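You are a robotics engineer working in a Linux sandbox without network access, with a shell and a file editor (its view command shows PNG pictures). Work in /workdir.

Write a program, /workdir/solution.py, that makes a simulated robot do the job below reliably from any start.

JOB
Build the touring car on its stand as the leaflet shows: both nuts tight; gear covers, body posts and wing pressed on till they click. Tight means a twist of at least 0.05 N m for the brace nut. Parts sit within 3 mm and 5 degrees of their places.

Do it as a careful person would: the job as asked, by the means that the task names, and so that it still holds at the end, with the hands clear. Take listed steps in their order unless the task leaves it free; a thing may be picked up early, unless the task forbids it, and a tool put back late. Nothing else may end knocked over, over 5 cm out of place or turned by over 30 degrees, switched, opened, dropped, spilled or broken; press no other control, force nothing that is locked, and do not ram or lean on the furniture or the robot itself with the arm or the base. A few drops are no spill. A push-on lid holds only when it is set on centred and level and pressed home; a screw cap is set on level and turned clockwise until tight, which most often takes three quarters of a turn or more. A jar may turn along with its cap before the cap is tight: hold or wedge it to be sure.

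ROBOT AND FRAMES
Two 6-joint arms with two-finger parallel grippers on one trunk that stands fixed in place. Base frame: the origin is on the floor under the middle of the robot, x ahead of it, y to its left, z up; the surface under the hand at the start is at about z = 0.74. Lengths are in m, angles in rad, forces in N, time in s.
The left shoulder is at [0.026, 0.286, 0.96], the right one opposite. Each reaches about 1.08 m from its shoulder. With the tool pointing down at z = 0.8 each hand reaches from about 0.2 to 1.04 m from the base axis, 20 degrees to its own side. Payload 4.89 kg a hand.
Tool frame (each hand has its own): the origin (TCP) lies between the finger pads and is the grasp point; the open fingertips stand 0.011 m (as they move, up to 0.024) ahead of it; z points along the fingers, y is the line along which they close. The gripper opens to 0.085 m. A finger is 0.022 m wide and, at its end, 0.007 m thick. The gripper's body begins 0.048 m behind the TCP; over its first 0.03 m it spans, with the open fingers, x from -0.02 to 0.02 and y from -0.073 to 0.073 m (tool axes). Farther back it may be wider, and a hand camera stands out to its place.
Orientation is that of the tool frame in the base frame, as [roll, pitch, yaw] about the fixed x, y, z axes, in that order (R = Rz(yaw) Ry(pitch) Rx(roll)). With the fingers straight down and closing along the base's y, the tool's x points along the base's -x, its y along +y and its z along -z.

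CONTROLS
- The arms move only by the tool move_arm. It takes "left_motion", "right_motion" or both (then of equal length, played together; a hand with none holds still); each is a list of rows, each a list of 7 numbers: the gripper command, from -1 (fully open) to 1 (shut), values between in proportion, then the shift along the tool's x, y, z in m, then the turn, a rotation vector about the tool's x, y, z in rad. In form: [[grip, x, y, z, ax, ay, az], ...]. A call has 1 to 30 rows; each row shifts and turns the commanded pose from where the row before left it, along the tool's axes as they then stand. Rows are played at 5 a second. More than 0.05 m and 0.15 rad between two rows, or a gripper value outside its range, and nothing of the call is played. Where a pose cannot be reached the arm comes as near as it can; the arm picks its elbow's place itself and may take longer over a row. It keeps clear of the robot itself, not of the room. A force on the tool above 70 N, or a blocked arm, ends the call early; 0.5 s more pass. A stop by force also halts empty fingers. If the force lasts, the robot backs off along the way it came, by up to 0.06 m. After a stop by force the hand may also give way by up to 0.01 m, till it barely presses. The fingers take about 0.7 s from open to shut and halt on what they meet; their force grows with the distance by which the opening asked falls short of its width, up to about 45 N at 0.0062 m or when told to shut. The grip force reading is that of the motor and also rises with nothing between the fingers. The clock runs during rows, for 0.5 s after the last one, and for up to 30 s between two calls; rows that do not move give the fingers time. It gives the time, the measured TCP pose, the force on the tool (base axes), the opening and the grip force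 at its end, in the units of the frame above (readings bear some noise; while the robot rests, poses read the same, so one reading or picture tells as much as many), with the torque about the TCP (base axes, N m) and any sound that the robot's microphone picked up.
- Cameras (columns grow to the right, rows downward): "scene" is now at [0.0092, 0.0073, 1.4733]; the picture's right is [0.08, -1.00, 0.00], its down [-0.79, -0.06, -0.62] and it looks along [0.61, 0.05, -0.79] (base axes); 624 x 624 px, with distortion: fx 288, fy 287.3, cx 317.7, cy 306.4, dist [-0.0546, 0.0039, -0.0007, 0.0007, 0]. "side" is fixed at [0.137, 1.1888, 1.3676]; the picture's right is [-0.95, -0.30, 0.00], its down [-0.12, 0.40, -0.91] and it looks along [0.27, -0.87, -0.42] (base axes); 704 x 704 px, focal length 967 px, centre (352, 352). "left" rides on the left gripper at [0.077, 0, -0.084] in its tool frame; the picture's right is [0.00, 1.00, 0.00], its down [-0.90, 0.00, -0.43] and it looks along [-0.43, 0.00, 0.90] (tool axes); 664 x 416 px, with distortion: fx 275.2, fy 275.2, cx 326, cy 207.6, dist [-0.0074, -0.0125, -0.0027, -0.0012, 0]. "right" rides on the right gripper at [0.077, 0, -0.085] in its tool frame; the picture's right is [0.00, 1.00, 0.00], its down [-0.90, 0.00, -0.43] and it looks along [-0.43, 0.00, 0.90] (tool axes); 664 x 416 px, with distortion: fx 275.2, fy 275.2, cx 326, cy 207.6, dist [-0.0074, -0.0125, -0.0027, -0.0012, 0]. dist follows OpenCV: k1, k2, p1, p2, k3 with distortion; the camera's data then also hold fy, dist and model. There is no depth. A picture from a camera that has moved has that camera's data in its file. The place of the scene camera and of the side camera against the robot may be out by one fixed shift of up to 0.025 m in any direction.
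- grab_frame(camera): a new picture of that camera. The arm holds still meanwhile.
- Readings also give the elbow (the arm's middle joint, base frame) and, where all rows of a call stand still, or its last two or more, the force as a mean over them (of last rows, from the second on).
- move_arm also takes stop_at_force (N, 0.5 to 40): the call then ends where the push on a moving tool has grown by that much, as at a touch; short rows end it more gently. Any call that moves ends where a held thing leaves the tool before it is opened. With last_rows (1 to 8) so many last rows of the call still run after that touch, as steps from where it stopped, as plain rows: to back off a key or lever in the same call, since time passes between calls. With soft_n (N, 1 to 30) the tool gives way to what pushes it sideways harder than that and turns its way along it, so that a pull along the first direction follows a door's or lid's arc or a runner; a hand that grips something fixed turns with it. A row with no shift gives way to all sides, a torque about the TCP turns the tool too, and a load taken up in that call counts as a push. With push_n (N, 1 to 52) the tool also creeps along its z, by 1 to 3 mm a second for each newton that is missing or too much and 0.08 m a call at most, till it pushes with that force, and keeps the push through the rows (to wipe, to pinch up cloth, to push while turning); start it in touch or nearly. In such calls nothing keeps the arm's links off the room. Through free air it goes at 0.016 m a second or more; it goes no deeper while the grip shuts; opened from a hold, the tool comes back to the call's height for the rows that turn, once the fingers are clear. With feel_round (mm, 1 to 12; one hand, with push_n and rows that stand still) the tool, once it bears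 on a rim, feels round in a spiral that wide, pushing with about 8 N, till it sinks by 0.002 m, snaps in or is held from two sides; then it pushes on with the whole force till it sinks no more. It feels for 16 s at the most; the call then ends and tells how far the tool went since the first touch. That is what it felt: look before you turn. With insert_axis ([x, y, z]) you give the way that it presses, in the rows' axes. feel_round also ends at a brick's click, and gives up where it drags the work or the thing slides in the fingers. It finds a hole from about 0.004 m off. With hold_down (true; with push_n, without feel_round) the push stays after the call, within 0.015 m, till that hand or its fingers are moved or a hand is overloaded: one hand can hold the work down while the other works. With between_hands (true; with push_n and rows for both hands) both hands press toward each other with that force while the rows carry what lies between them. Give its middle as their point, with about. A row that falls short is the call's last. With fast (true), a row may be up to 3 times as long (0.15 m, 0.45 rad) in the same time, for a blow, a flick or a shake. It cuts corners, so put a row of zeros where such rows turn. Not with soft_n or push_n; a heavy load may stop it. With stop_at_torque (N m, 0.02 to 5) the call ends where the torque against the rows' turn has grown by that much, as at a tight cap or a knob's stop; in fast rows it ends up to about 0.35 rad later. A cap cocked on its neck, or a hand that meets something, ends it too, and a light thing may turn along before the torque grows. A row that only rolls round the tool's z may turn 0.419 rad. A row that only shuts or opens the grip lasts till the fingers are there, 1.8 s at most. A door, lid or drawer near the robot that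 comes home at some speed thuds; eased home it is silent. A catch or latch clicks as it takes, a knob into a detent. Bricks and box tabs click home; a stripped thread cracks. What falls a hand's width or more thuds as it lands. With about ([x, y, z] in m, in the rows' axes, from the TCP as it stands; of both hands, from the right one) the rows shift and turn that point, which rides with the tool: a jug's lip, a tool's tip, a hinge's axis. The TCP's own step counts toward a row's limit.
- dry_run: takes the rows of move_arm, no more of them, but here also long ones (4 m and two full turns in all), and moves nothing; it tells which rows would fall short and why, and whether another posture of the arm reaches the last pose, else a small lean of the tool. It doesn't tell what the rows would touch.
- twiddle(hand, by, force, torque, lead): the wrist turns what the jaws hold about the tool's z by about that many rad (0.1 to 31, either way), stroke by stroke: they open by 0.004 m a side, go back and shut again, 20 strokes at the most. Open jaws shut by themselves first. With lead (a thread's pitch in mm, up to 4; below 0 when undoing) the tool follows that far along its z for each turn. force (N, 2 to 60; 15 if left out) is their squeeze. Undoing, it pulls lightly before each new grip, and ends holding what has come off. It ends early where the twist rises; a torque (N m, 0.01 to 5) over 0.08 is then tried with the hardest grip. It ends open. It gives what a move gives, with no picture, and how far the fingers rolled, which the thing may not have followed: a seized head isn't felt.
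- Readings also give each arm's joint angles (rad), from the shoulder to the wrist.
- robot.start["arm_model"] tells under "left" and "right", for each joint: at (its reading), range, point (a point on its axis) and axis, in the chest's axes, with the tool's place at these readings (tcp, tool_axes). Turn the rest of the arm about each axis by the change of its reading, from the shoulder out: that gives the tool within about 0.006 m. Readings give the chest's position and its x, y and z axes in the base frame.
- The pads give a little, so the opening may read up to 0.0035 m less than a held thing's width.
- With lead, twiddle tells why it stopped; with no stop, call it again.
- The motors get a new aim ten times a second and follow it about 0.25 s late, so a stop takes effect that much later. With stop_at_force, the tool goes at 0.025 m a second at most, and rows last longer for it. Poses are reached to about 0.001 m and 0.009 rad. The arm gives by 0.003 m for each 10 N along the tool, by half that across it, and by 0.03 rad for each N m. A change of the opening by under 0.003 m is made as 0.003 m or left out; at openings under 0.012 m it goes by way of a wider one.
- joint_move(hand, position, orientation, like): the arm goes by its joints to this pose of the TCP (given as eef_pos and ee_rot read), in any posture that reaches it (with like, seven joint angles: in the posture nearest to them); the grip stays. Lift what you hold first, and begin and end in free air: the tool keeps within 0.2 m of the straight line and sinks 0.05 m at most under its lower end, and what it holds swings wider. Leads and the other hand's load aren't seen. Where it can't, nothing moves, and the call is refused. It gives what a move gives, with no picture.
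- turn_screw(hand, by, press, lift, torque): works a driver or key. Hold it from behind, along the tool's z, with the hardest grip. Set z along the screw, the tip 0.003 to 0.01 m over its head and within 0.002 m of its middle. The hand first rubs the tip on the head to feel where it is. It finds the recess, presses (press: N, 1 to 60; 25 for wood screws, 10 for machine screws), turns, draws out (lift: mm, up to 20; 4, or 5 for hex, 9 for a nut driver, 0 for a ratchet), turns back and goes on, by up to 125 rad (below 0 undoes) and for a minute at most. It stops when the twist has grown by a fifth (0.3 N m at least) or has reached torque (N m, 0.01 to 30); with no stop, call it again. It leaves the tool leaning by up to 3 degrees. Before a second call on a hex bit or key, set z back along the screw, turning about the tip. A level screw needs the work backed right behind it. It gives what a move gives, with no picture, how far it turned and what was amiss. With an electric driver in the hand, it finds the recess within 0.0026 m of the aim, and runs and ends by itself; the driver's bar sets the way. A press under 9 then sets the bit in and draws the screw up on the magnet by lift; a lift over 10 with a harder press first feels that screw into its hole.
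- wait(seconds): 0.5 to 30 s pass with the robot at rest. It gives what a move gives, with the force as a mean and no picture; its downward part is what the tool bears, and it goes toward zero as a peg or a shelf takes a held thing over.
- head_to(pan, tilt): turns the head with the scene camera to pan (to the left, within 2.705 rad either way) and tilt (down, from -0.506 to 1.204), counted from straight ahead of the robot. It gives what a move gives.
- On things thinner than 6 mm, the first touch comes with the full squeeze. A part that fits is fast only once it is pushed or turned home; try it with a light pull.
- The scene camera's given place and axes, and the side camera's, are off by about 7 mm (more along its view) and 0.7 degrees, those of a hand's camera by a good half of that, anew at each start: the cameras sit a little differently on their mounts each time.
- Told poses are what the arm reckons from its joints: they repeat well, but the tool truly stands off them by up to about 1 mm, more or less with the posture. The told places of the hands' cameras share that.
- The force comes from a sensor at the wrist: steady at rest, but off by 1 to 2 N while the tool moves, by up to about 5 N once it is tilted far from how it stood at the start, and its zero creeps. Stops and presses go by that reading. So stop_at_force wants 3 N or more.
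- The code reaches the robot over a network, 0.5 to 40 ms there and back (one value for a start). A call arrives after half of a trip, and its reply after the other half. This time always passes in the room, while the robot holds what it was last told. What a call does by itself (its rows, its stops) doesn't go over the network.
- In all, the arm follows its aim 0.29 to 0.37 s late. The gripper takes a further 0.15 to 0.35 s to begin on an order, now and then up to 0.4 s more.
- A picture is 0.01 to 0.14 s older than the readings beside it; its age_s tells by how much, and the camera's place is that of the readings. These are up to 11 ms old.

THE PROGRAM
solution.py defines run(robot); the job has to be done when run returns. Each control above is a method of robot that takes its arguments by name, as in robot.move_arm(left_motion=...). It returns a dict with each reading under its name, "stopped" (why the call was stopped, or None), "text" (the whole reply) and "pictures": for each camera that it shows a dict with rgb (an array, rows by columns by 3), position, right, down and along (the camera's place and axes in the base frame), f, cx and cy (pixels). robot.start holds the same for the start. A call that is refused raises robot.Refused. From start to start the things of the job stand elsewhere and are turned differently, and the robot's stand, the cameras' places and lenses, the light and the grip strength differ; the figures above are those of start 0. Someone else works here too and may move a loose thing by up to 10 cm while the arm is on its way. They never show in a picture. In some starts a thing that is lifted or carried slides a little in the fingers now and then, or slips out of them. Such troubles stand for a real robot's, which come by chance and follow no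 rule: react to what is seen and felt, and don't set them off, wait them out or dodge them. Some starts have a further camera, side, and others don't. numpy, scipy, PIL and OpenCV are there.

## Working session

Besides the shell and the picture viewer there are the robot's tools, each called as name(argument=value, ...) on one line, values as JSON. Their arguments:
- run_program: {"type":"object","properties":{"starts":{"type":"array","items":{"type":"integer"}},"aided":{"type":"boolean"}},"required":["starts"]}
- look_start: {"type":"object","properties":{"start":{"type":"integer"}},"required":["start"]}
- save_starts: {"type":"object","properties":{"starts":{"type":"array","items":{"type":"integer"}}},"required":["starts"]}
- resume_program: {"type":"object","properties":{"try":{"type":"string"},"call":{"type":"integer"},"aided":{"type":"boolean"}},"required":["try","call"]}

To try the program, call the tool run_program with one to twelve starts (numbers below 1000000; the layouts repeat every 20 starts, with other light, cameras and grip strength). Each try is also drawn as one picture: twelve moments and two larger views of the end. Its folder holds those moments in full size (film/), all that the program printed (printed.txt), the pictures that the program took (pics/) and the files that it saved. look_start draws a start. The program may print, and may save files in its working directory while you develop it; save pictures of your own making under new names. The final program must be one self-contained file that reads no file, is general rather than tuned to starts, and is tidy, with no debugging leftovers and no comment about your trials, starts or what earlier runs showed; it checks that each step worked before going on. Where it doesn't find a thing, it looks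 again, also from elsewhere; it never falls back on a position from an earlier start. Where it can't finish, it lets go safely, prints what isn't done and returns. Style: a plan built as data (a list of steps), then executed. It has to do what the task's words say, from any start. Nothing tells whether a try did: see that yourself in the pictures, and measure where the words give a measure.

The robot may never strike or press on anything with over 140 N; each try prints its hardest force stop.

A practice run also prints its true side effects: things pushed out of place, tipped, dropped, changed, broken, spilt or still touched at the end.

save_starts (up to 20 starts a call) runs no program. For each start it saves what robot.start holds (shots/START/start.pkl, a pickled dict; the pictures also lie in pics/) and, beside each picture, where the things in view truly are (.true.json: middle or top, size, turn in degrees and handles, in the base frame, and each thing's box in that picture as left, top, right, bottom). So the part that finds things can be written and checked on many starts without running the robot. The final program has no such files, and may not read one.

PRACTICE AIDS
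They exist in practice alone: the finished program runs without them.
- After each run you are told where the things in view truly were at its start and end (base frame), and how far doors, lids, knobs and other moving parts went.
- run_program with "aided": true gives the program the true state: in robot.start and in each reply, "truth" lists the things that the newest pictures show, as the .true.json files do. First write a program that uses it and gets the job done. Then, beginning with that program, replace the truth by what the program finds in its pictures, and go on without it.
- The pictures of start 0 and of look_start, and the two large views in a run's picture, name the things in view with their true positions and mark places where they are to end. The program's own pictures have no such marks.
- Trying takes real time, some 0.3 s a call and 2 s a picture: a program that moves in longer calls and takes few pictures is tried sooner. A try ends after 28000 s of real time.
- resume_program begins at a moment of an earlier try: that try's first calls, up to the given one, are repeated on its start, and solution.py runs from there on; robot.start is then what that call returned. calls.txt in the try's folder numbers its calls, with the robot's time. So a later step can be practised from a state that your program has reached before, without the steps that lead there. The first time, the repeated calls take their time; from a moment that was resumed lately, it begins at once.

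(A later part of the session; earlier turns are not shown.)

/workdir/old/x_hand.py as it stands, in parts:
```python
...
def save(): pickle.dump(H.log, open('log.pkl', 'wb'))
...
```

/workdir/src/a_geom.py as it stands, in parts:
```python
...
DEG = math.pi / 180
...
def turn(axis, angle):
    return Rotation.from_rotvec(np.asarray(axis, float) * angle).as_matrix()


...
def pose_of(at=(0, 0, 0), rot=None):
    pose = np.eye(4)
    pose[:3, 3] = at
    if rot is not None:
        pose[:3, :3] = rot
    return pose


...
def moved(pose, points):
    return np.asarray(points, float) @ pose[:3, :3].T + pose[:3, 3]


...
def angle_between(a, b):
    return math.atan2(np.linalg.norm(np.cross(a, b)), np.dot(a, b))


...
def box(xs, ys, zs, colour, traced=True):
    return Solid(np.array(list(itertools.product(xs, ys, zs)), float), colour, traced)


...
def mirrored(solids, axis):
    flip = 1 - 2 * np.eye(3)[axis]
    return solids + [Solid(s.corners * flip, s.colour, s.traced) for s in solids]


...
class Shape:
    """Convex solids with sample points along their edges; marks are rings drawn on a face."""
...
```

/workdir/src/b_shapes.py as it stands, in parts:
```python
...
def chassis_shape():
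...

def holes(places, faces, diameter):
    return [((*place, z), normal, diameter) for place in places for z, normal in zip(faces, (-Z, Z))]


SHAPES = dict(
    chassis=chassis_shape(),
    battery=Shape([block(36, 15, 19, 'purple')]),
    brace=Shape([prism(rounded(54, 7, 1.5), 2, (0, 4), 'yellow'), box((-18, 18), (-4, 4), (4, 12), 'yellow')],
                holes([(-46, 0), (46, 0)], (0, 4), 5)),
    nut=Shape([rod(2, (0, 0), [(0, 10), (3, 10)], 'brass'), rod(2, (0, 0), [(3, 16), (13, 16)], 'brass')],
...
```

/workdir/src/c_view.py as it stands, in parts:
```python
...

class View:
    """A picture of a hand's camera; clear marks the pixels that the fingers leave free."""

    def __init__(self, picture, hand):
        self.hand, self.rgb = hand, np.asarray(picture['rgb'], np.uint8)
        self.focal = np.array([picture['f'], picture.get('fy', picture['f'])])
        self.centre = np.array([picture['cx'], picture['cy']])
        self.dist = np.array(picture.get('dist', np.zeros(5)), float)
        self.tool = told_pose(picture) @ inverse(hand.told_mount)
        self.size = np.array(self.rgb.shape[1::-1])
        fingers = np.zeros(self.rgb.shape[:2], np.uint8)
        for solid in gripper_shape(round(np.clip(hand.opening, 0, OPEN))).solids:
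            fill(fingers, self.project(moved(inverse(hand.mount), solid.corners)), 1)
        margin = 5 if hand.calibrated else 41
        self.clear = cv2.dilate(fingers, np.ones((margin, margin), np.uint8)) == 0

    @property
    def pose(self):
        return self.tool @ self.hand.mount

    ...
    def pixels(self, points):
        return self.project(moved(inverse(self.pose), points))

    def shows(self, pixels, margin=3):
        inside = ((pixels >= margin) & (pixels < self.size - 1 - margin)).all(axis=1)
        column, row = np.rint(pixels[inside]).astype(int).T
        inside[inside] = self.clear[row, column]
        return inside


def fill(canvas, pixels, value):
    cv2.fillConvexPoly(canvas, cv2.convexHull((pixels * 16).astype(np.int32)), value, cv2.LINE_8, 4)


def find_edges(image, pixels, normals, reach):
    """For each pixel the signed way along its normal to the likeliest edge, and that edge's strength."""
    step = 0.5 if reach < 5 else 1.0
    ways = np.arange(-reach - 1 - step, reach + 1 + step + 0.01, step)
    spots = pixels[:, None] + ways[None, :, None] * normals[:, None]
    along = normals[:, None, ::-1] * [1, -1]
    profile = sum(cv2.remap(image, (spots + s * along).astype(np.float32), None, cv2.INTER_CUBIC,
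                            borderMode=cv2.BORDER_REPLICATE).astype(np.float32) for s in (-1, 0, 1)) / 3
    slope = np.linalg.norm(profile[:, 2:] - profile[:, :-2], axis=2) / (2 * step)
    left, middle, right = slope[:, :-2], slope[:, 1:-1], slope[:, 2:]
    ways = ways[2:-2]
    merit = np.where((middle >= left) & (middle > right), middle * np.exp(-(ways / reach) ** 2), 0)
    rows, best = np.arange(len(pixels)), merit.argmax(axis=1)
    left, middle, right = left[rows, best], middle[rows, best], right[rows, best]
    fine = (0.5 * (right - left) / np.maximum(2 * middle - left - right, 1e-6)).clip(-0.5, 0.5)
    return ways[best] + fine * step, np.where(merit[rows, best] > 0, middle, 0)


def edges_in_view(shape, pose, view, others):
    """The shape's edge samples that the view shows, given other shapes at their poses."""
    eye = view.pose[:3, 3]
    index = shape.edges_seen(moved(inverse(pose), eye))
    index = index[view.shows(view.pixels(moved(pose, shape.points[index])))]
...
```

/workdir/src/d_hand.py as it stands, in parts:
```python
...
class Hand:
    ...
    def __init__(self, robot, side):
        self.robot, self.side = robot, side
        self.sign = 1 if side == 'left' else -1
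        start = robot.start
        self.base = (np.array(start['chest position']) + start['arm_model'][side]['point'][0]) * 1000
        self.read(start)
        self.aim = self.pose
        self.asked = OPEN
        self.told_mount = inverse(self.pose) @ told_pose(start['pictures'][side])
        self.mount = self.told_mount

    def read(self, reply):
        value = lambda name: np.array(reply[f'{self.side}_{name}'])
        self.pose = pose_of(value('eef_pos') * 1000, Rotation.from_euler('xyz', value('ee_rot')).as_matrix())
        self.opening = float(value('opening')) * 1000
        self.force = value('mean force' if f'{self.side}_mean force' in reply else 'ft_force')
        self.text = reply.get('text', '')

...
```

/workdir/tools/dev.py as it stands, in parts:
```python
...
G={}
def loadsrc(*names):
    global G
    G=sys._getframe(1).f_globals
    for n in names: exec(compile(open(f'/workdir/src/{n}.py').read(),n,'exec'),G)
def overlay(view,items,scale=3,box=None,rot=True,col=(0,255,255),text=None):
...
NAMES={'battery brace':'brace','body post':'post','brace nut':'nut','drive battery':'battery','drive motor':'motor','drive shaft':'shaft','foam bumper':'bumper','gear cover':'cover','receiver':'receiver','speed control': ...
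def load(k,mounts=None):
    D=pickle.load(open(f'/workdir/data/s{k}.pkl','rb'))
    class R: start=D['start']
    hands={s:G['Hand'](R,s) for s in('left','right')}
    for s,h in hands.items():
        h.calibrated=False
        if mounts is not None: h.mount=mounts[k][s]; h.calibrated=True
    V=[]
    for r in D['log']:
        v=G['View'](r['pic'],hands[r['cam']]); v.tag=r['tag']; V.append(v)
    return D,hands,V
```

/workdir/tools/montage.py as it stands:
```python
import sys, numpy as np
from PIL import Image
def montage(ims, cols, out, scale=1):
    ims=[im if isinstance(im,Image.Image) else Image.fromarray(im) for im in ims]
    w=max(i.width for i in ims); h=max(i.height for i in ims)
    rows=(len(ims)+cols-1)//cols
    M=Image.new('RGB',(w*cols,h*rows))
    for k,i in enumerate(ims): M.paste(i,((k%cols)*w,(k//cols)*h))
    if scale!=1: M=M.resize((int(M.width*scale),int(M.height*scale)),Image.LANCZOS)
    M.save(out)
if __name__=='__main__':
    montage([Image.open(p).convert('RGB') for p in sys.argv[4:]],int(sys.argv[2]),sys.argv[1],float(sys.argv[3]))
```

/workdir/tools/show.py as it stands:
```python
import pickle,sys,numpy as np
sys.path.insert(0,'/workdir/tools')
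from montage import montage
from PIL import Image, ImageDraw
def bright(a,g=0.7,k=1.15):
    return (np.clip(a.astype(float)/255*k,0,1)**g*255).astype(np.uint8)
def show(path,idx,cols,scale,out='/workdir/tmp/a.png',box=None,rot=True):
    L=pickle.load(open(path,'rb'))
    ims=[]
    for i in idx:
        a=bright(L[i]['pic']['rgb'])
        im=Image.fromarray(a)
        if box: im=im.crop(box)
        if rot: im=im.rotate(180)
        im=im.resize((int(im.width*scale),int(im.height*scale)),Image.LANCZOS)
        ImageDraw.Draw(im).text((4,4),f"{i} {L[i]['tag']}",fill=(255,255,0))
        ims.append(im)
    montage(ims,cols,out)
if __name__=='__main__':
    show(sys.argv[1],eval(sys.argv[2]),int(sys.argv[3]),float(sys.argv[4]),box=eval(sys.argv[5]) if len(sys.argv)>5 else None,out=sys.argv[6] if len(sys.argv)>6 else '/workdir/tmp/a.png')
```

View /workdir/tmp/a.png

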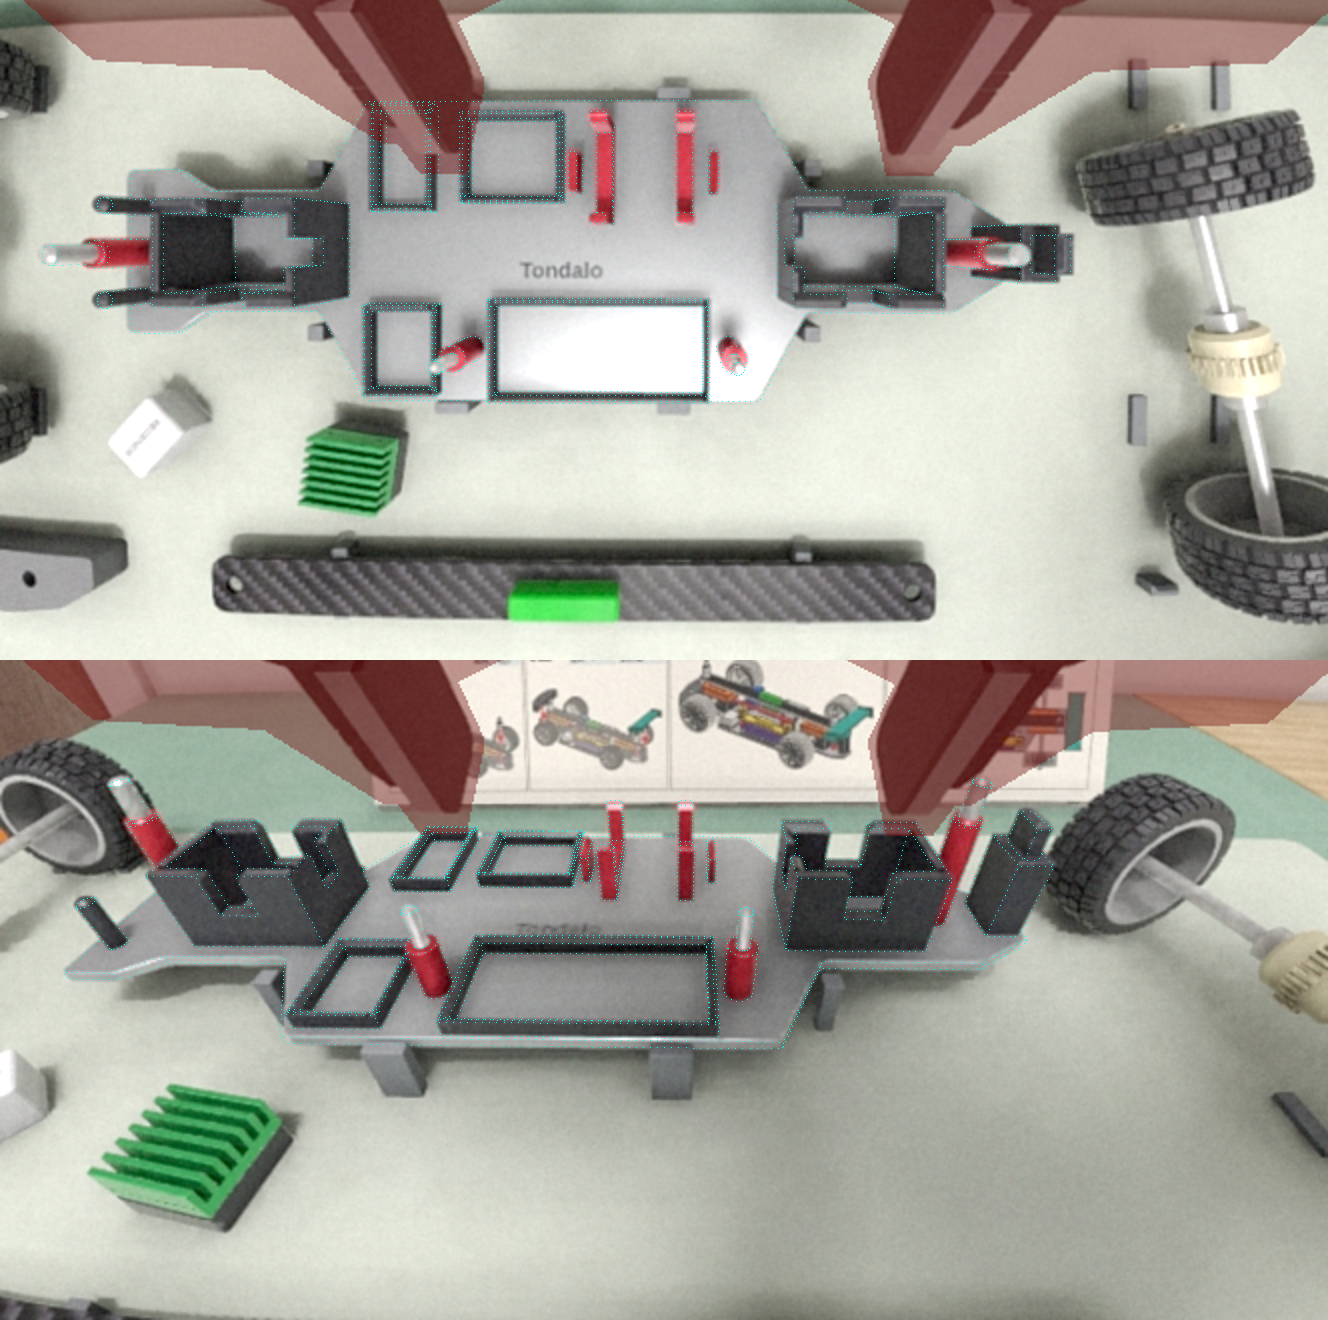

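```bash
cd /workdir; cat > tmp/t2.py <<'E'
import sys; sys.path.insert(0,'/workdir/tools')
from dev import *
loadsrc('a_geom','b_shapes','d_hand','c_view')
M=pickle.load(open('data/mounts.pkl','rb'))
s=2; xr=(-350,350); yr=(-260,110)
U,W=np.meshgrid(xr[0]+(np.arange(700*s)+.5)/s,yr[1]-(np.arange(370*s)+.5)/s)
P=np.c_[U.ravel(),W.ravel(),np.full(U.size,4.)]
st=[]
for k in range(20):
    D,hands,V=load(k,M); car=pose_of(D['C'],turn(Z,-90*DEG)); Q=moved(car,P)
    best=np.full(len(P),9e9); out=np.zeros((len(P),3),np.uint8)
    for v in V:
        if v.tag!='survey': continue
        e=v.pose[:3,3]; d=np.hypot(*(Q[:,:2]-e[:2]).T); sel=np.flatnonzero((d<best)&(d<230))
        px=v.pixels(Q[sel]); ok=v.shows(px); sel=sel[ok]; px=px[ok]
        c=v.rgb[np.rint(px[:,1]).astype(int),np.rint(px[:,0]).astype(int)]
        out[sel]=np.clip(c*(190/np.median(c[:,1])),0,255); best[sel]=d[sel]
    st.append(out.reshape(*U.shape,3))
a=np.sort(np.array(st),axis=0)[9]
im=Image.fromarray(a); d=ImageDraw.Draw(im)
for g in range(-340,350,20):
    d.text(((g-xr[0])*s-8,1),f'{g}',fill=(255,0,255))
    for h in range(-240,110,20): d.point([(g-xr[0])*s,(yr[1]-h)*s],fill=(255,0,255))
for h in range(-240,110,20): d.text((1,(yr[1]-h)*s-5),f'{h}',fill=(255,0,255))
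im.save('tmp/a.png')
E
OMP_NUM_THREADS=1 python3 tmp/t2.py && echo ok
```

```text
ok
```

View /workdir/tmp/a.png

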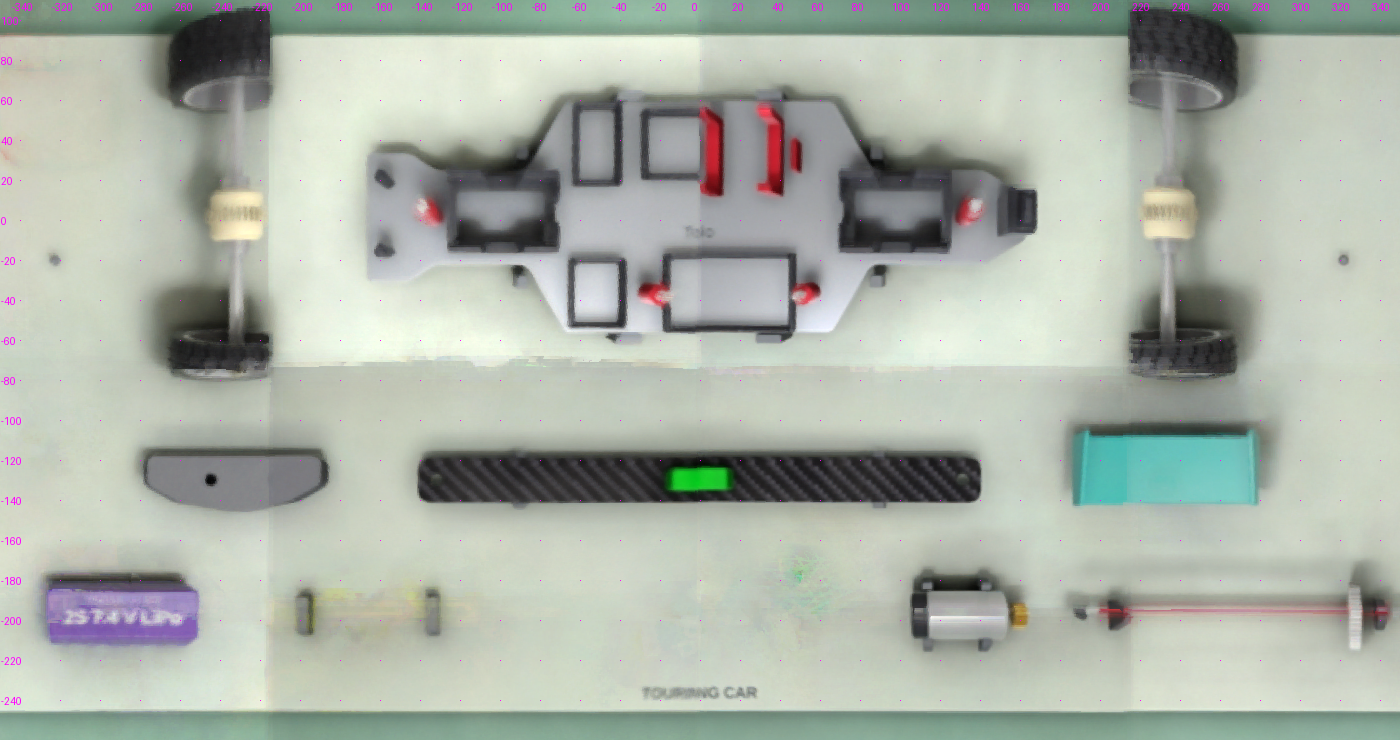

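```bash
cd /workdir; python3 - <<'E'
s=open('src/b_shapes.py').read()
s=s.replace('''def holes(places''','''def fixture_shape():
    """What stands fixed on the mat: the stand with its pegs, and the rests and chocks for loose parts."""
    def lump(x, y, length, width, top):
        return box((x - length / 2, x + length / 2), (y - width / 2, y + width / 2), (0, top), 'grey')

    stand = [lump(40, 58, 14, 5, 22), lump(90, 29.5, 6, 6, 22)]
    chocks = [lump(x, 70, 5, 18, 5) for x in (225.5, 258.5)]
    paired = mirrored(stand + chocks, 1) + [lump(90, -130, 6, 28, 8), lump(322, -20, 4, 4, 6)]
    brace_rests = [lump(x, -197, 6, 20, 8) for x in (-197.5, -133)]
    cradle = [lump(x, y, 5, width, top) for x in (114, 142) for y, width, top in ((-213.5, 3.5, 17), (-197.5, 28.5, 3), (-181.5, 3.5, 17))]
    shaft_rests = [lump(x, -198, 6, 14, 24) for x in (208, 338)]
    return Shape(mirrored(paired, 0) + brace_rests + cradle + shaft_rests + [lump(0, 0, 114, 60, 19)], spacing=2)


def holes(places''').replace("    chassis=chassis_shape(),\n","    chassis=chassis_shape(),\n    fixtures=fixture_shape(),\n")
open('src/b_shapes.py','w').write(s)
E
cat > tmp/t3.py <<'E'
import sys; sys.path.insert(0,'/workdir/tools')
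from dev import *
loadsrc('a_geom','b_shapes','d_hand','c_view')
M=pickle.load(open('data/mounts.pkl','rb'))
fx=SHAPES['fixtures']; ims=[]
def best(V,car,pt,slant,bear=None):
    T=moved(car,[pt])[0]; c=[]
    for v in V:
        px=v.pixels(T[None])
        if not v.shows(px,35)[0]: continue
        r=T-v.pose[:3,3]; d=np.linalg.norm(r); c.append((abs(angle_between(r,-Z)/DEG-slant)/25+d/100+(0 if bear is None else angle_between(r*[1,1,0],turn(Z,bear*DEG)@X)*2),v,px[0],d))
    _,v,px,d=min(c,key=lambda c:c[0]); h=40*275/d; sc=165/h
    ims.append(overlay(v,[(fx,car)],sc,box=(px[0]-h,px[1]-h*.8,px[0]+h,px[1]+h*.8),text=str(pt)))
D,hands,V=load(16,M); car=pose_of(D['C'],turn(Z,-90*DEG))
L=pickle.load(open('runs/005_start16/log.pkl','rb'))+pickle.load(open('runs/004_start16/log.pkl','rb'))
for h in hands.values(): h.opening=85
V+=[View(r['pic'],hands[r['cam']]) for r in L]
for pt,sl,b in (((208,-198,12),65,0),((208,-198,12),60,80),((338,-198,12),65,0),((330,-198,12),60,-80),((128,-198,10),65,0),((128,-198,10),60,80),((-165,-197,5),60,0),((-90,-130,5),45,0),((242,-70,3),50,0),((-242,-70,3),50,0),((60,-50,10),68,0),((-70,40,10),60,180)):
    best(V,car,pt,sl,b)
del V,L
D,hands,V=load(2,M); car=pose_of(D['C'],turn(Z,-90*DEG))
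for pt,sl,b in (((128,-198,10),10,0),((128,-198,10),45,90),((242,70,3),10,0),((322,-20,3),40,0)): best(V,car,pt,sl,b)
montage(ims,4,'tmp/a.png')
E
OMP_NUM_THREADS=1 python3 tmp/t3.py && echo ok
```

```text
ok
```

View /workdir/tmp/a.png

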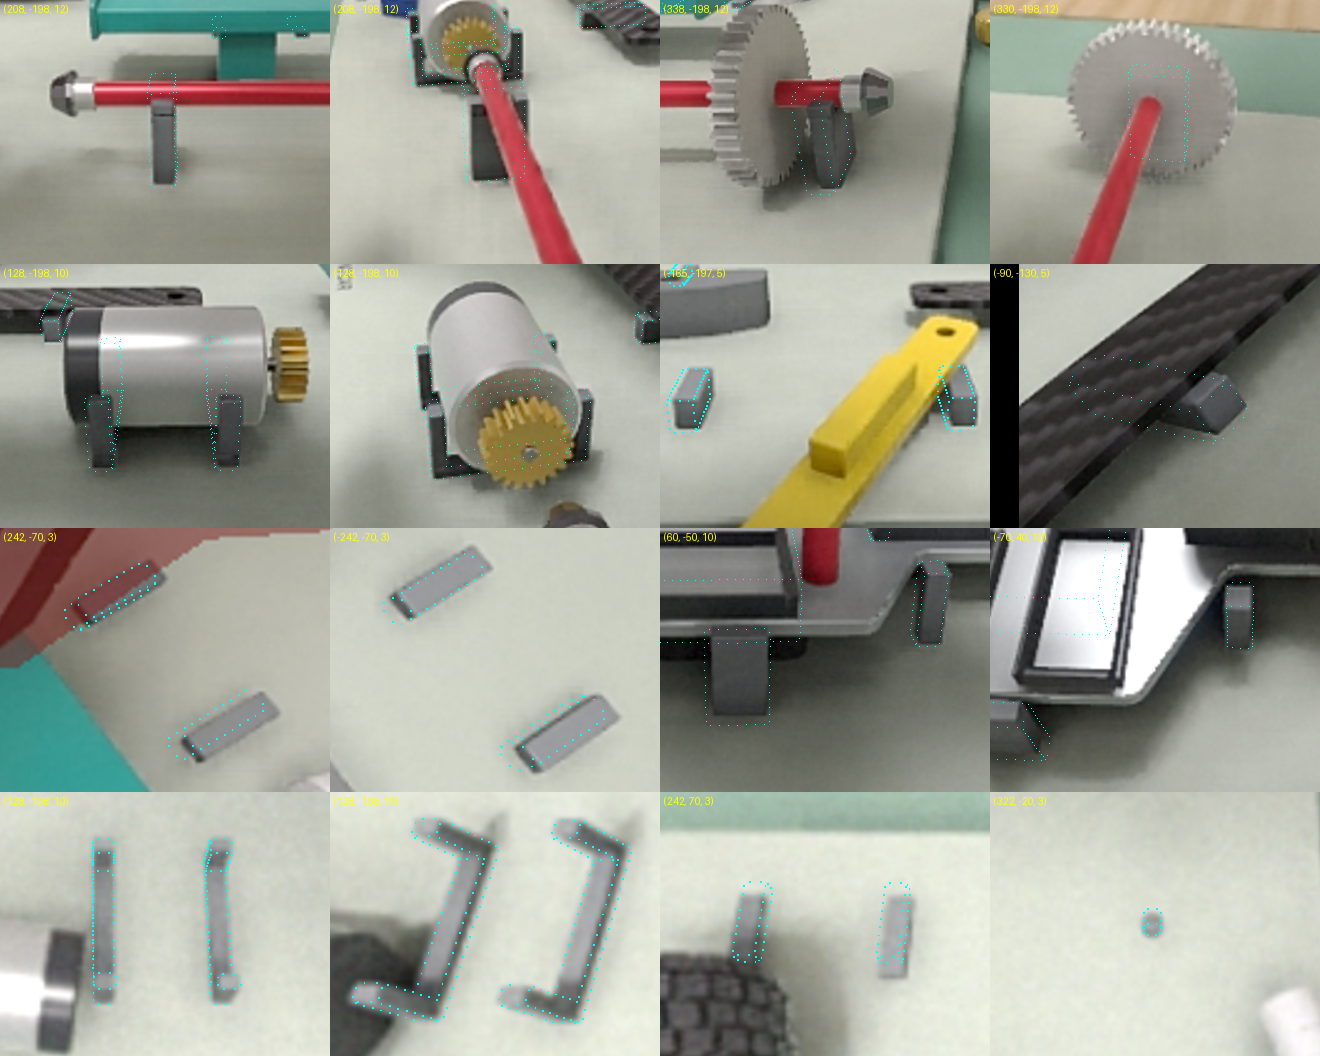

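```bash
cd /workdir; python3 - <<'E'
s=open('src/b_shapes.py').read()
s=s.replace("lump(40, 58, 14, 5, 22), lump(90, 29.5, 6, 6, 22)","lump(40, 57.5, 12, 4, 21), lump(90, 29, 5, 5, 21)").replace("lump(x, 70, 5, 18, 5) for x in (225.5, 258.5)","lump(x, 70, 5, 18, 3) for x in (225.5, 259)").replace("lump(322, -20, 4, 4, 6)","lump(322, -20, 4, 4, 4)").replace("3.5, 17)","3.5, 19)").replace("lump(x, -198, 6, 14, 24) for x in (208, 338)","lump(x, -198, 6, 13, 20) for x in (208, 339)")
open('src/b_shapes.py','w').write(s)
E
cat > tmp/t4.py <<'E'
import sys; sys.path.insert(0,'/workdir/tools')
from dev import *
loadsrc('a_geom','b_shapes','d_hand','c_view')
M=pickle.load(open('data/mounts.pkl','rb'))
def true_pose(t):
    n=NAMES[t['name']]; sh=SHAPES[n]; R=turn(Z,t['yaw']*DEG)
    if n=='post' and t['tilt']==90: return None
    if t['tilt']>0 and n not in('motor','axle','shaft'): return None
    return pose_of(np.array(t['centre'])*1e3-R@sh.middle,R)
S={}; rng=np.random.default_rng(0)
for k in range(20):
    D,hands,V=load(k,M); car=pose_of(D['C'],turn(Z,-90*DEG))
    items=[('chassis',M[k]['leftcar'])]+[(NAMES[t['name']],true_pose(t)) for t in D['things'] if true_pose(t) is not None]
    if k in(0,1,4,5,6,16): items.append(('wing',pose_of(D['C']+(-133,-232.4,0)))) if k==16 else 0
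    for s,h in hands.items():
        ref=[]
        vs=[v for v in V if v.hand is h]
        g=np.array([(x,y,0) for x in range(-345,345,8) for y in range(-240,90,8)],float)
        for v in vs:
            px=v.pixels(moved(car,g)); px=np.rint(px[v.shows(px)]).astype(int); c=v.rgb[px[:,1],px[:,0]].astype(float)
            c=c[(c[:,1]>np.percentile(c[:,1],45))&(c[:,1]<np.percentile(c[:,1],90))]; ref.append(np.median(c,axis=0))
        ref=np.array(ref); r0=np.median(ref,axis=0)
        print(k,s[0],r0,'G range',ref[:,1].min(),ref[:,1].max(),'chroma sd %.3f'%np.log(ref[:,2]/ref[:,1]).std(),end=' | ' if s=='left' else '\n')
        for v in vs:
            if v.tag!='survey': continue
            lab=np.zeros(v.clear.shape,np.uint8); names=[None]; e=v.pose[:3,3]; draw=[]
            fill(lab,v.pixels(moved(car,[(x,y,-8) for x in(-420,420) for y in(-280,-252)])),1); names.append('table')
            fill(lab,v.pixels(moved(car,[(x,y,0) for x in(-345,345) for y in(-240,88)])),2); names.append('mat')
            for n,p in items:
                for so in SHAPES[n].solids:
                    key=n+':'+so.colour
                    if key not in names: names.append(key)
                    c=moved(p,so.corners); draw.append((-1e9 if so.colour=='plate' else -np.linalg.norm(c.mean(0)-e)+c[:,2].max(),names.index(key),v.pixels(c)))
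            for _,i,px in sorted(draw,key=lambda d:d[0]):
                if np.abs(px).max()<1500: fill(lab,px,i)
            f=np.log(cv2.GaussianBlur(v.rgb.astype(np.float32),(0,0),0.7)/r0+0.05); F=np.dstack([f[...,0]-f[...,1],f[...,2]-f[...,1],f.max(axis=2)])
            for i,key in enumerate(names):
                if not i: continue
                m=cv2.erode(((lab==i)&v.clear).astype(np.uint8),np.ones((4,4)))>0
                if m.sum()>10: S.setdefault(key,[]).append(F[m][rng.integers(0,m.sum(),100)])
for key in sorted(S):
    a=np.vstack(S[key]); print(f'{key:16s}',' '.join('['+' '.join('%5.2f'%q for q in np.percentile(a[:,j],(5,20,50,80,95)))+']' for j in range(3)))
pickle.dump({k:np.vstack(v) for k,v in S.items()},open('tmp/col.pkl','wb'))
E
OMP_NUM_THREADS=1 python3 tmp/t4.py
```

```text
0 l [158.  158.5 143.5] G range 123.0 174.0 chroma sd 0.007 | 0 r [126.5 136.  128.5] G range 99.0 154.0 chroma sd 0.008
1 l [143. 144. 132.] G range 123.0 152.0 chroma sd 0.005 | 1 r [146.5 147.  135.5] G range 135.0 165.0 chroma sd 0.004
2 l [150.5 153.  142. ] G range 122.0 170.0 chroma sd 0.010 | 2 r [178. 182. 167.] G range 127.5 202.0 chroma sd 0.005
3 l [137. 147. 140.] G range 115.0 166.0 chroma sd 0.005 | 3 r [123. 129. 122.] G range 101.0 158.0 chroma sd 0.004
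4 l [143.5 147.  134. ] G range 130.0 162.0 chroma sd 0.007 | 4 r [154.5 154.5 138.5] G range 126.0 169.0 chroma sd 0.006
5 l [143.  154.5 147.5] G range 117.0 178.0 chroma sd 0.009 | 5 r [130. 143. 142.] G range 124.0 179.0 chroma sd 0.005
6 l [136.  145.5 144. ] G range 107.0 155.0 chroma sd 0.010 | 6 r [122.  129.5 126.5] G range 112.0 138.0 chroma sd 0.005
7 l [141.5 148.  142. ] G range 116.0 163.0 chroma sd 0.011 | 7 r [137. 143. 140.] G range 131.0 172.0 chroma sd 0.005
8 l [152.5 159.5 148.5] G range 139.0 167.0 chroma sd 0.006 | 8 r [142.5  148.5  140.75] G range 130.0 162.0 chroma sd 0.004
9 l [147. 151. 145.] G range 118.0 181.0 chroma sd 0.007 | 9 r [150. 155. 149.] G range 128.0 161.5 chroma sd 0.002
10 l [169.  168.5 148.5] G range 130.0 185.0 chroma sd 0.007 | 10 r [166.  171.5 160.5] G range 137.0 193.0 chroma sd 0.006
11 l [152.  156.5 145.5] G range 132.0 166.0 chroma sd 0.007 | 11 r [147.  150.  140.5] G range 112.0 172.0 chroma sd 0.005
12 l [135.  138.5 128. ] G range 100.0 151.5 chroma sd 0.010 | 12 r [121.  132.5 126. ] G range 107.0 140.0 chroma sd 0.005
13 l [134.  140.  127.5] G range 110.0 159.0 chroma sd 0.008 | 13 r [135.  133.  120.5] G range 113.0 142.0 chroma sd 0.007
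14 l [123.5 132.  126. ] G range 97.0 145.0 chroma sd 0.008 | 14 r [134.  134.5 126.5] G range 112.0 149.0 chroma sd 0.004
15 l [129.5 134.5 127. ] G range 119.0 158.0 chroma sd 0.009 | 15 r [137.  141.  130.5] G range 118.0 156.0 chroma sd 0.006
16 l [159.  163.  149.5] G range 109.0 184.0 chroma sd 0.008 | 16 r [153.5 155.  141. ] G range 134.0 175.0 chroma sd 0.004
17 l [149.   150.25 133.  ] G range 120.0 164.0 chroma sd 0.009 | 17 r [149.5 152.5 135. ] G range 112.0 166.0 chroma sd 0.005
18 l [159.5 162.  146.5] G range 130.0 192.0 chroma sd 0.008 | 18 r [172.  181.  167.5] G range 139.0 204.0 chroma sd 0.008
19 l [167.5 174.5 157.5] G range 130.0 201.0 chroma sd 0.008 | 19 r [166.5 174.5 156. ] G range 124.0 201.0 chroma sd 0.006
axle:black       [-0.03  0.01  0.03  0.04  0.06] [-0.02  0.03  0.06  0.09  0.12] [-1.68 -1.42 -1.09 -0.44 -0.14]
axle:cream       [ 0.05  0.07  0.08  0.09  0.10] [-0.16 -0.13 -0.12 -0.09 -0.01] [-0.31 -0.12  0.06  0.24  0.34]
axle:steel       [ 0.01  0.02  0.03  0.04  0.05] [ 0.01  0.03  0.04  0.05  0.06] [-0.62 -0.28 -0.13 -0.02  0.08]
battery:purple   [ 0.07  0.12  0.23  0.38  0.43] [ 0.17  0.29  0.51  0.74  0.83] [-0.85 -0.43 -0.07  0.10  0.27]
brace:yellow     [ 0.09  0.18  0.20  0.21  0.22] [-1.56 -1.33 -1.11 -0.73 -0.32] [-0.43  0.03  0.30  0.41  0.50]
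bumper:grey      [-0.02  0.01  0.02  0.03  0.04] [ 0.02  0.06  0.08  0.09  0.10] [-1.17 -0.81 -0.37 -0.25 -0.20]
chassis:black    [-0.04 -0.01  0.01  0.04  0.09] [ 0.03  0.08  0.11  0.14  0.17] [-2.19 -1.79 -1.31 -0.92 -0.58]
chassis:plate    [ 0.00  0.01  0.02  0.03  0.04] [ 0.06  0.07  0.08  0.09  0.10] [-0.52 -0.32 -0.22 -0.12 -0.03]
chassis:red      [ 0.37  1.11  1.49  1.68  1.83] [ 0.09  0.17  0.26  0.32  0.37] [-1.06 -0.61 -0.32 -0.12  0.02]
chassis:steel    [ 0.00  0.02  0.04  0.08  0.23] [ 0.01  0.03  0.05  0.06  0.08] [-0.36 -0.24 -0.10  0.08  0.26]
control:black    [-0.17 -0.07 -0.03 -0.01  0.00] [-0.10 -0.05 -0.02 -0.00  0.02] [-1.70 -1.54 -1.35 -0.98 -0.58]
control:green    [-1.50 -1.25 -1.00 -0.68 -0.28] [-0.97 -0.76 -0.60 -0.43 -0.22] [-1.00 -0.68 -0.46 -0.26 -0.04]
cover:orange     [ 0.53  0.65  0.68  0.71  0.77] [-1.20 -1.03 -0.90 -0.71 -0.45] [-0.42 -0.00  0.22  0.33  0.41]
deck:black       [-0.01  0.03  0.06  0.07  0.09] [ 0.01  0.06  0.10  0.13  0.15] [-1.69 -1.44 -1.17 -0.93 -0.74]
deck:green       [-2.70 -2.32 -1.89 -1.52 -0.93] [-1.74 -1.59 -1.43 -1.23 -0.82] [-1.07 -0.23  0.06  0.14  0.20]
mat              [-0.01 -0.01 -0.00  0.00  0.01] [-0.02 -0.01 -0.00  0.00  0.01] [-0.39 -0.07  0.07  0.16  0.23]
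motor:black      [-0.04 -0.02  0.00  0.03  0.04] [-0.01  0.01  0.06  0.11  0.15] [-1.33 -1.22 -1.06 -0.71 -0.18]
motor:brass      [ 0.14  0.18  0.22  0.26  0.30] [-0.87 -0.76 -0.65 -0.48 -0.33] [-0.57 -0.31 -0.16 -0.03  0.17]
motor:steel      [-0.01  0.01  0.03  0.04  0.05] [-0.01  0.03  0.05  0.06  0.08] [-0.42 -0.14 -0.00  0.15  0.40]
nut:brass        [ 0.03  0.15  0.20  0.22  0.26] [-0.91 -0.77 -0.65 -0.53 -0.36] [-0.78 -0.43 -0.09  0.05  0.17]
receiver:white   [ 0.01  0.02  0.03  0.04  0.05] [ 0.03  0.06  0.08  0.09  0.10] [-0.46 -0.11  0.23  0.38  0.46]
servo:black      [-0.58 -0.52 -0.37 -0.24 -0.17] [ 0.48  0.56  0.67  0.75  0.76] [-1.20 -1.13 -0.82 -0.69 -0.58]
servo:blue       [-0.61 -0.46 -0.31 -0.16 -0.07] [ 0.23  0.40  0.57  0.66  0.71] [-0.78 -0.51 -0.21  0.15  0.28]
servo:white      [ 0.00  0.02  0.03  0.04  0.05] [ 0.06  0.08  0.09  0.11  0.15] [-0.32  0.02  0.31  0.44  0.50]
shaft:grey       [-0.02  0.02  0.04  0.06  0.08] [-0.02  0.02  0.06  0.08  0.10] [-1.10 -0.84 -0.63 -0.43 -0.08]
shaft:red        [ 0.07  0.73  1.15  1.42  1.55] [ 0.01  0.07  0.21  0.27  0.32] [-0.33 -0.10  0.05  0.25  0.44]
shaft:steel      [ 0.02  0.03  0.04  0.08  0.23] [ 0.02  0.04  0.06  0.07  0.08] [-0.38 -0.16 -0.00  0.22  0.40]
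shaft:white      [ 0.02  0.03  0.04  0.04  0.07] [ 0.01  0.02  0.03  0.04  0.05] [-0.35 -0.20 -0.06  0.11  0.24]
table            [-0.19 -0.18 -0.17 -0.16 -0.15] [-0.06 -0.05 -0.04 -0.04 -0.03] [-0.18 -0.10 -0.04  0.02  0.07]
wing:teal        [-1.16 -1.09 -1.00 -0.63 -0.41] [-0.03  0.01  0.03  0.04  0.04] [-0.45 -0.32 -0.04  0.06  0.20]
```

```bash
cd /workdir; python3 - <<'E'
s=open('src/c_view.py').read()
s=s.replace('''class View:
''','''# Each colour's tint against the mat's (log red/green, log blue/green), the least and the most that a pixel may
# have of it, how far it may stray to the side, and the range of its log brightness.
COLOURS = dict(
    purple=((0.33, 0.62), 0.3, 2.0, 0.12, (-1.6, 0.7)),
    yellow=((0.2, -1.2), 0.45, 2.0, 0.11, (-1.0, 0.9)),
    brass=((0.21, -0.68), 0.45, 1.7, 0.1, (-1.4, 0.7)),
    orange=((0.68, -0.95), 0.45, 2.0, 0.2, (-1.4, 0.9)),
    cream=((0.08, -0.12), 0.55, 1.9, 0.045, (-0.7, 0.7)),
    red=((1.35, 0.24), 0.27, 2.0, 0.22, (-1.8, 0.8)),
    green=((-1.0, -0.68), 0.38, 3.5, 0.25, (-1.8, 0.7)),
    teal=((-1.0, 0.02), 0.4, 2.0, 0.16, (-1.5, 0.7)),
    blue=((-0.4, 0.62), 0.35, 2.0, 0.22, (-1.6, 0.7)),
    white=((0.03, 0.07), 0.45, 2.4, 0.04, (-0.55, 2.0)),
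    steel=((0.03, 0.055), 0.45, 2.6, 0.04, (-0.8, 2.0)),
    plate=((0.02, 0.08), 0.45, 2.2, 0.04, (-0.75, 2.0)),
    grey=((0.02, 0.08), 0.35, 2.4, 0.055, (-1.5, -0.02)),
    black=((0.02, 0.1), -1.5, 3.0, 0.16, (-9.0, -0.68)),
)


def ramp(values, middle, width):
    return (0.5 + (values - middle) / width).clip(0, 1)


class View:
''').replace('''        self.clear = cv2.dilate(fingers, np.ones((margin, margin), np.uint8)) == 0
''','''        self.clear = cv2.dilate(fingers, np.ones((margin, margin), np.uint8)) == 0
        self.tints, self.maps = None, {}
''').replace('''        return inside


def fill''','''        return inside

    def colour(self, name):
        """How much each pixel looks like that colour (0 to 255)."""
        if self.tints is None:
            logs = np.log(cv2.GaussianBlur(self.rgb.astype(np.float32), (0, 0), 0.7) / self.hand.mat_colour + 0.05)
            tints = np.stack([logs[..., 0] - logs[..., 1], logs[..., 2] - logs[..., 1], logs.max(axis=2)])
            mat = tints[:, (np.hypot(tints[0], tints[1]) < 0.025) & (tints[2] > -0.6)]
            if mat.shape[1] > 8000:
                tints -= (np.median(mat, axis=1) - [0, 0, 0.05])[:, None, None]
            self.tints = tints.astype(np.float16)
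        if name not in self.maps:
            (a, b), least, most, stray, (darkest, brightest) = COLOURS[name]
            red, blue, light = self.tints.astype(np.float32)
            share, aside = (red * a + blue * b) / (a * a + b * b), np.abs(red * b - blue * a) / math.hypot(a, b)
            likeness = (ramp(share, least, 0.3) * ramp(-share, -most, 0.6) * ramp(-aside, -stray, 0.8 * stray)
                        * ramp(light, darkest, 0.3) * ramp(-light, -brightest, 0.3))
            self.maps[name] = (255 * likeness).astype(np.uint8)
        return self.maps[name]

    def ground_point(self, pixel, height):
        """Where the ray through the pixel meets the level plane at that height."""
        matrix = np.array([[self.focal[0], 0, self.centre[0]], [0, self.focal[1], self.centre[1]], [0, 0, 1]])
        flat = cv2.undistortPoints(np.array([[pixel]], float), matrix, self.dist)[0, 0]
        ray, eye = self.pose[:3, :3] @ [*flat, 1], self.pose[:3, 3]
        return eye + ray * (height - eye[2]) / min(ray[2], -1e-3)


def fill''')
open('src/c_view.py','w').write(s)
s=open('src/d_hand.py').read()
s=s.replace('''        self.mount = self.told_mount
''','''        self.mount, self.calibrated = self.told_mount, False
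        self.mat_colour = np.array([146, 151, 141], np.float32)
''')
open('src/d_hand.py','w').write(s)
s=open('tools/dev.py').read()
s=s.replace('''    return D,hands,V''','''    car=G['pose_of'](D['C'],G['turn'](G['Z'],-np.pi/2))
    if mounts is not None:
      for h in hands.values():
        g=np.array([(x,y,0) for x in range(-345,345,8) for y in range(-240,90,8)],float); c=[]
        for v in V:
            if v.hand is h: px=v.pixels(G['moved'](car,g)); px=np.rint(px[v.shows(px)]).astype(int); c.append(v.rgb[px[:,1],px[:,0]])
        c=np.vstack(c).astype(float); c=c[c[:,1]>np.percentile(c[:,1],40)]; t=np.median(c/c[:,1:2],axis=0)
        h.mat_colour=(t*np.percentile(c[:,1],30)).astype(np.float32)
    return D,hands,V''')
open('tools/dev.py','w').write(s)
E
cat > tmp/t5.py <<'E'
import sys; sys.path.insert(0,'/workdir/tools')
from dev import *
loadsrc('a_geom','b_shapes','d_hand','c_view')
M=pickle.load(open('data/mounts.pkl','rb'))
pal=dict(purple=(150,0,200),yellow=(255,255,0),brass=(170,120,0),orange=(255,110,0),cream=(255,210,160),red=(255,0,0),green=(0,220,0),teal=(0,200,200),blue=(0,60,255),white=(255,255,255),grey=(120,120,140),black=(0,0,0))
ims=[]
for k,i in ((0,2),(0,5),(14,-1),(10,-3)):
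    D,hands,V=load(k,M); v=[v for v in V if v.tag=='survey'][i]
    out=np.zeros(v.rgb.shape)+(40,70,40); best=np.zeros(v.clear.shape)
    for c,col in pal.items():
        m=v.colour(c)/255.; sel=m>best; out[sel]=(m[sel,None]*col+(1-m[sel,None])*(40,70,40)); best=np.maximum(best,m)
    ims+=[Image.fromarray(a[:290]).rotate(180) for a in (v.rgb,out.astype(np.uint8))]
montage(ims,2,'tmp/a.png')
E
OMP_NUM_THREADS=1 python3 tmp/t5.py && echo ok
```

```text
ok
```

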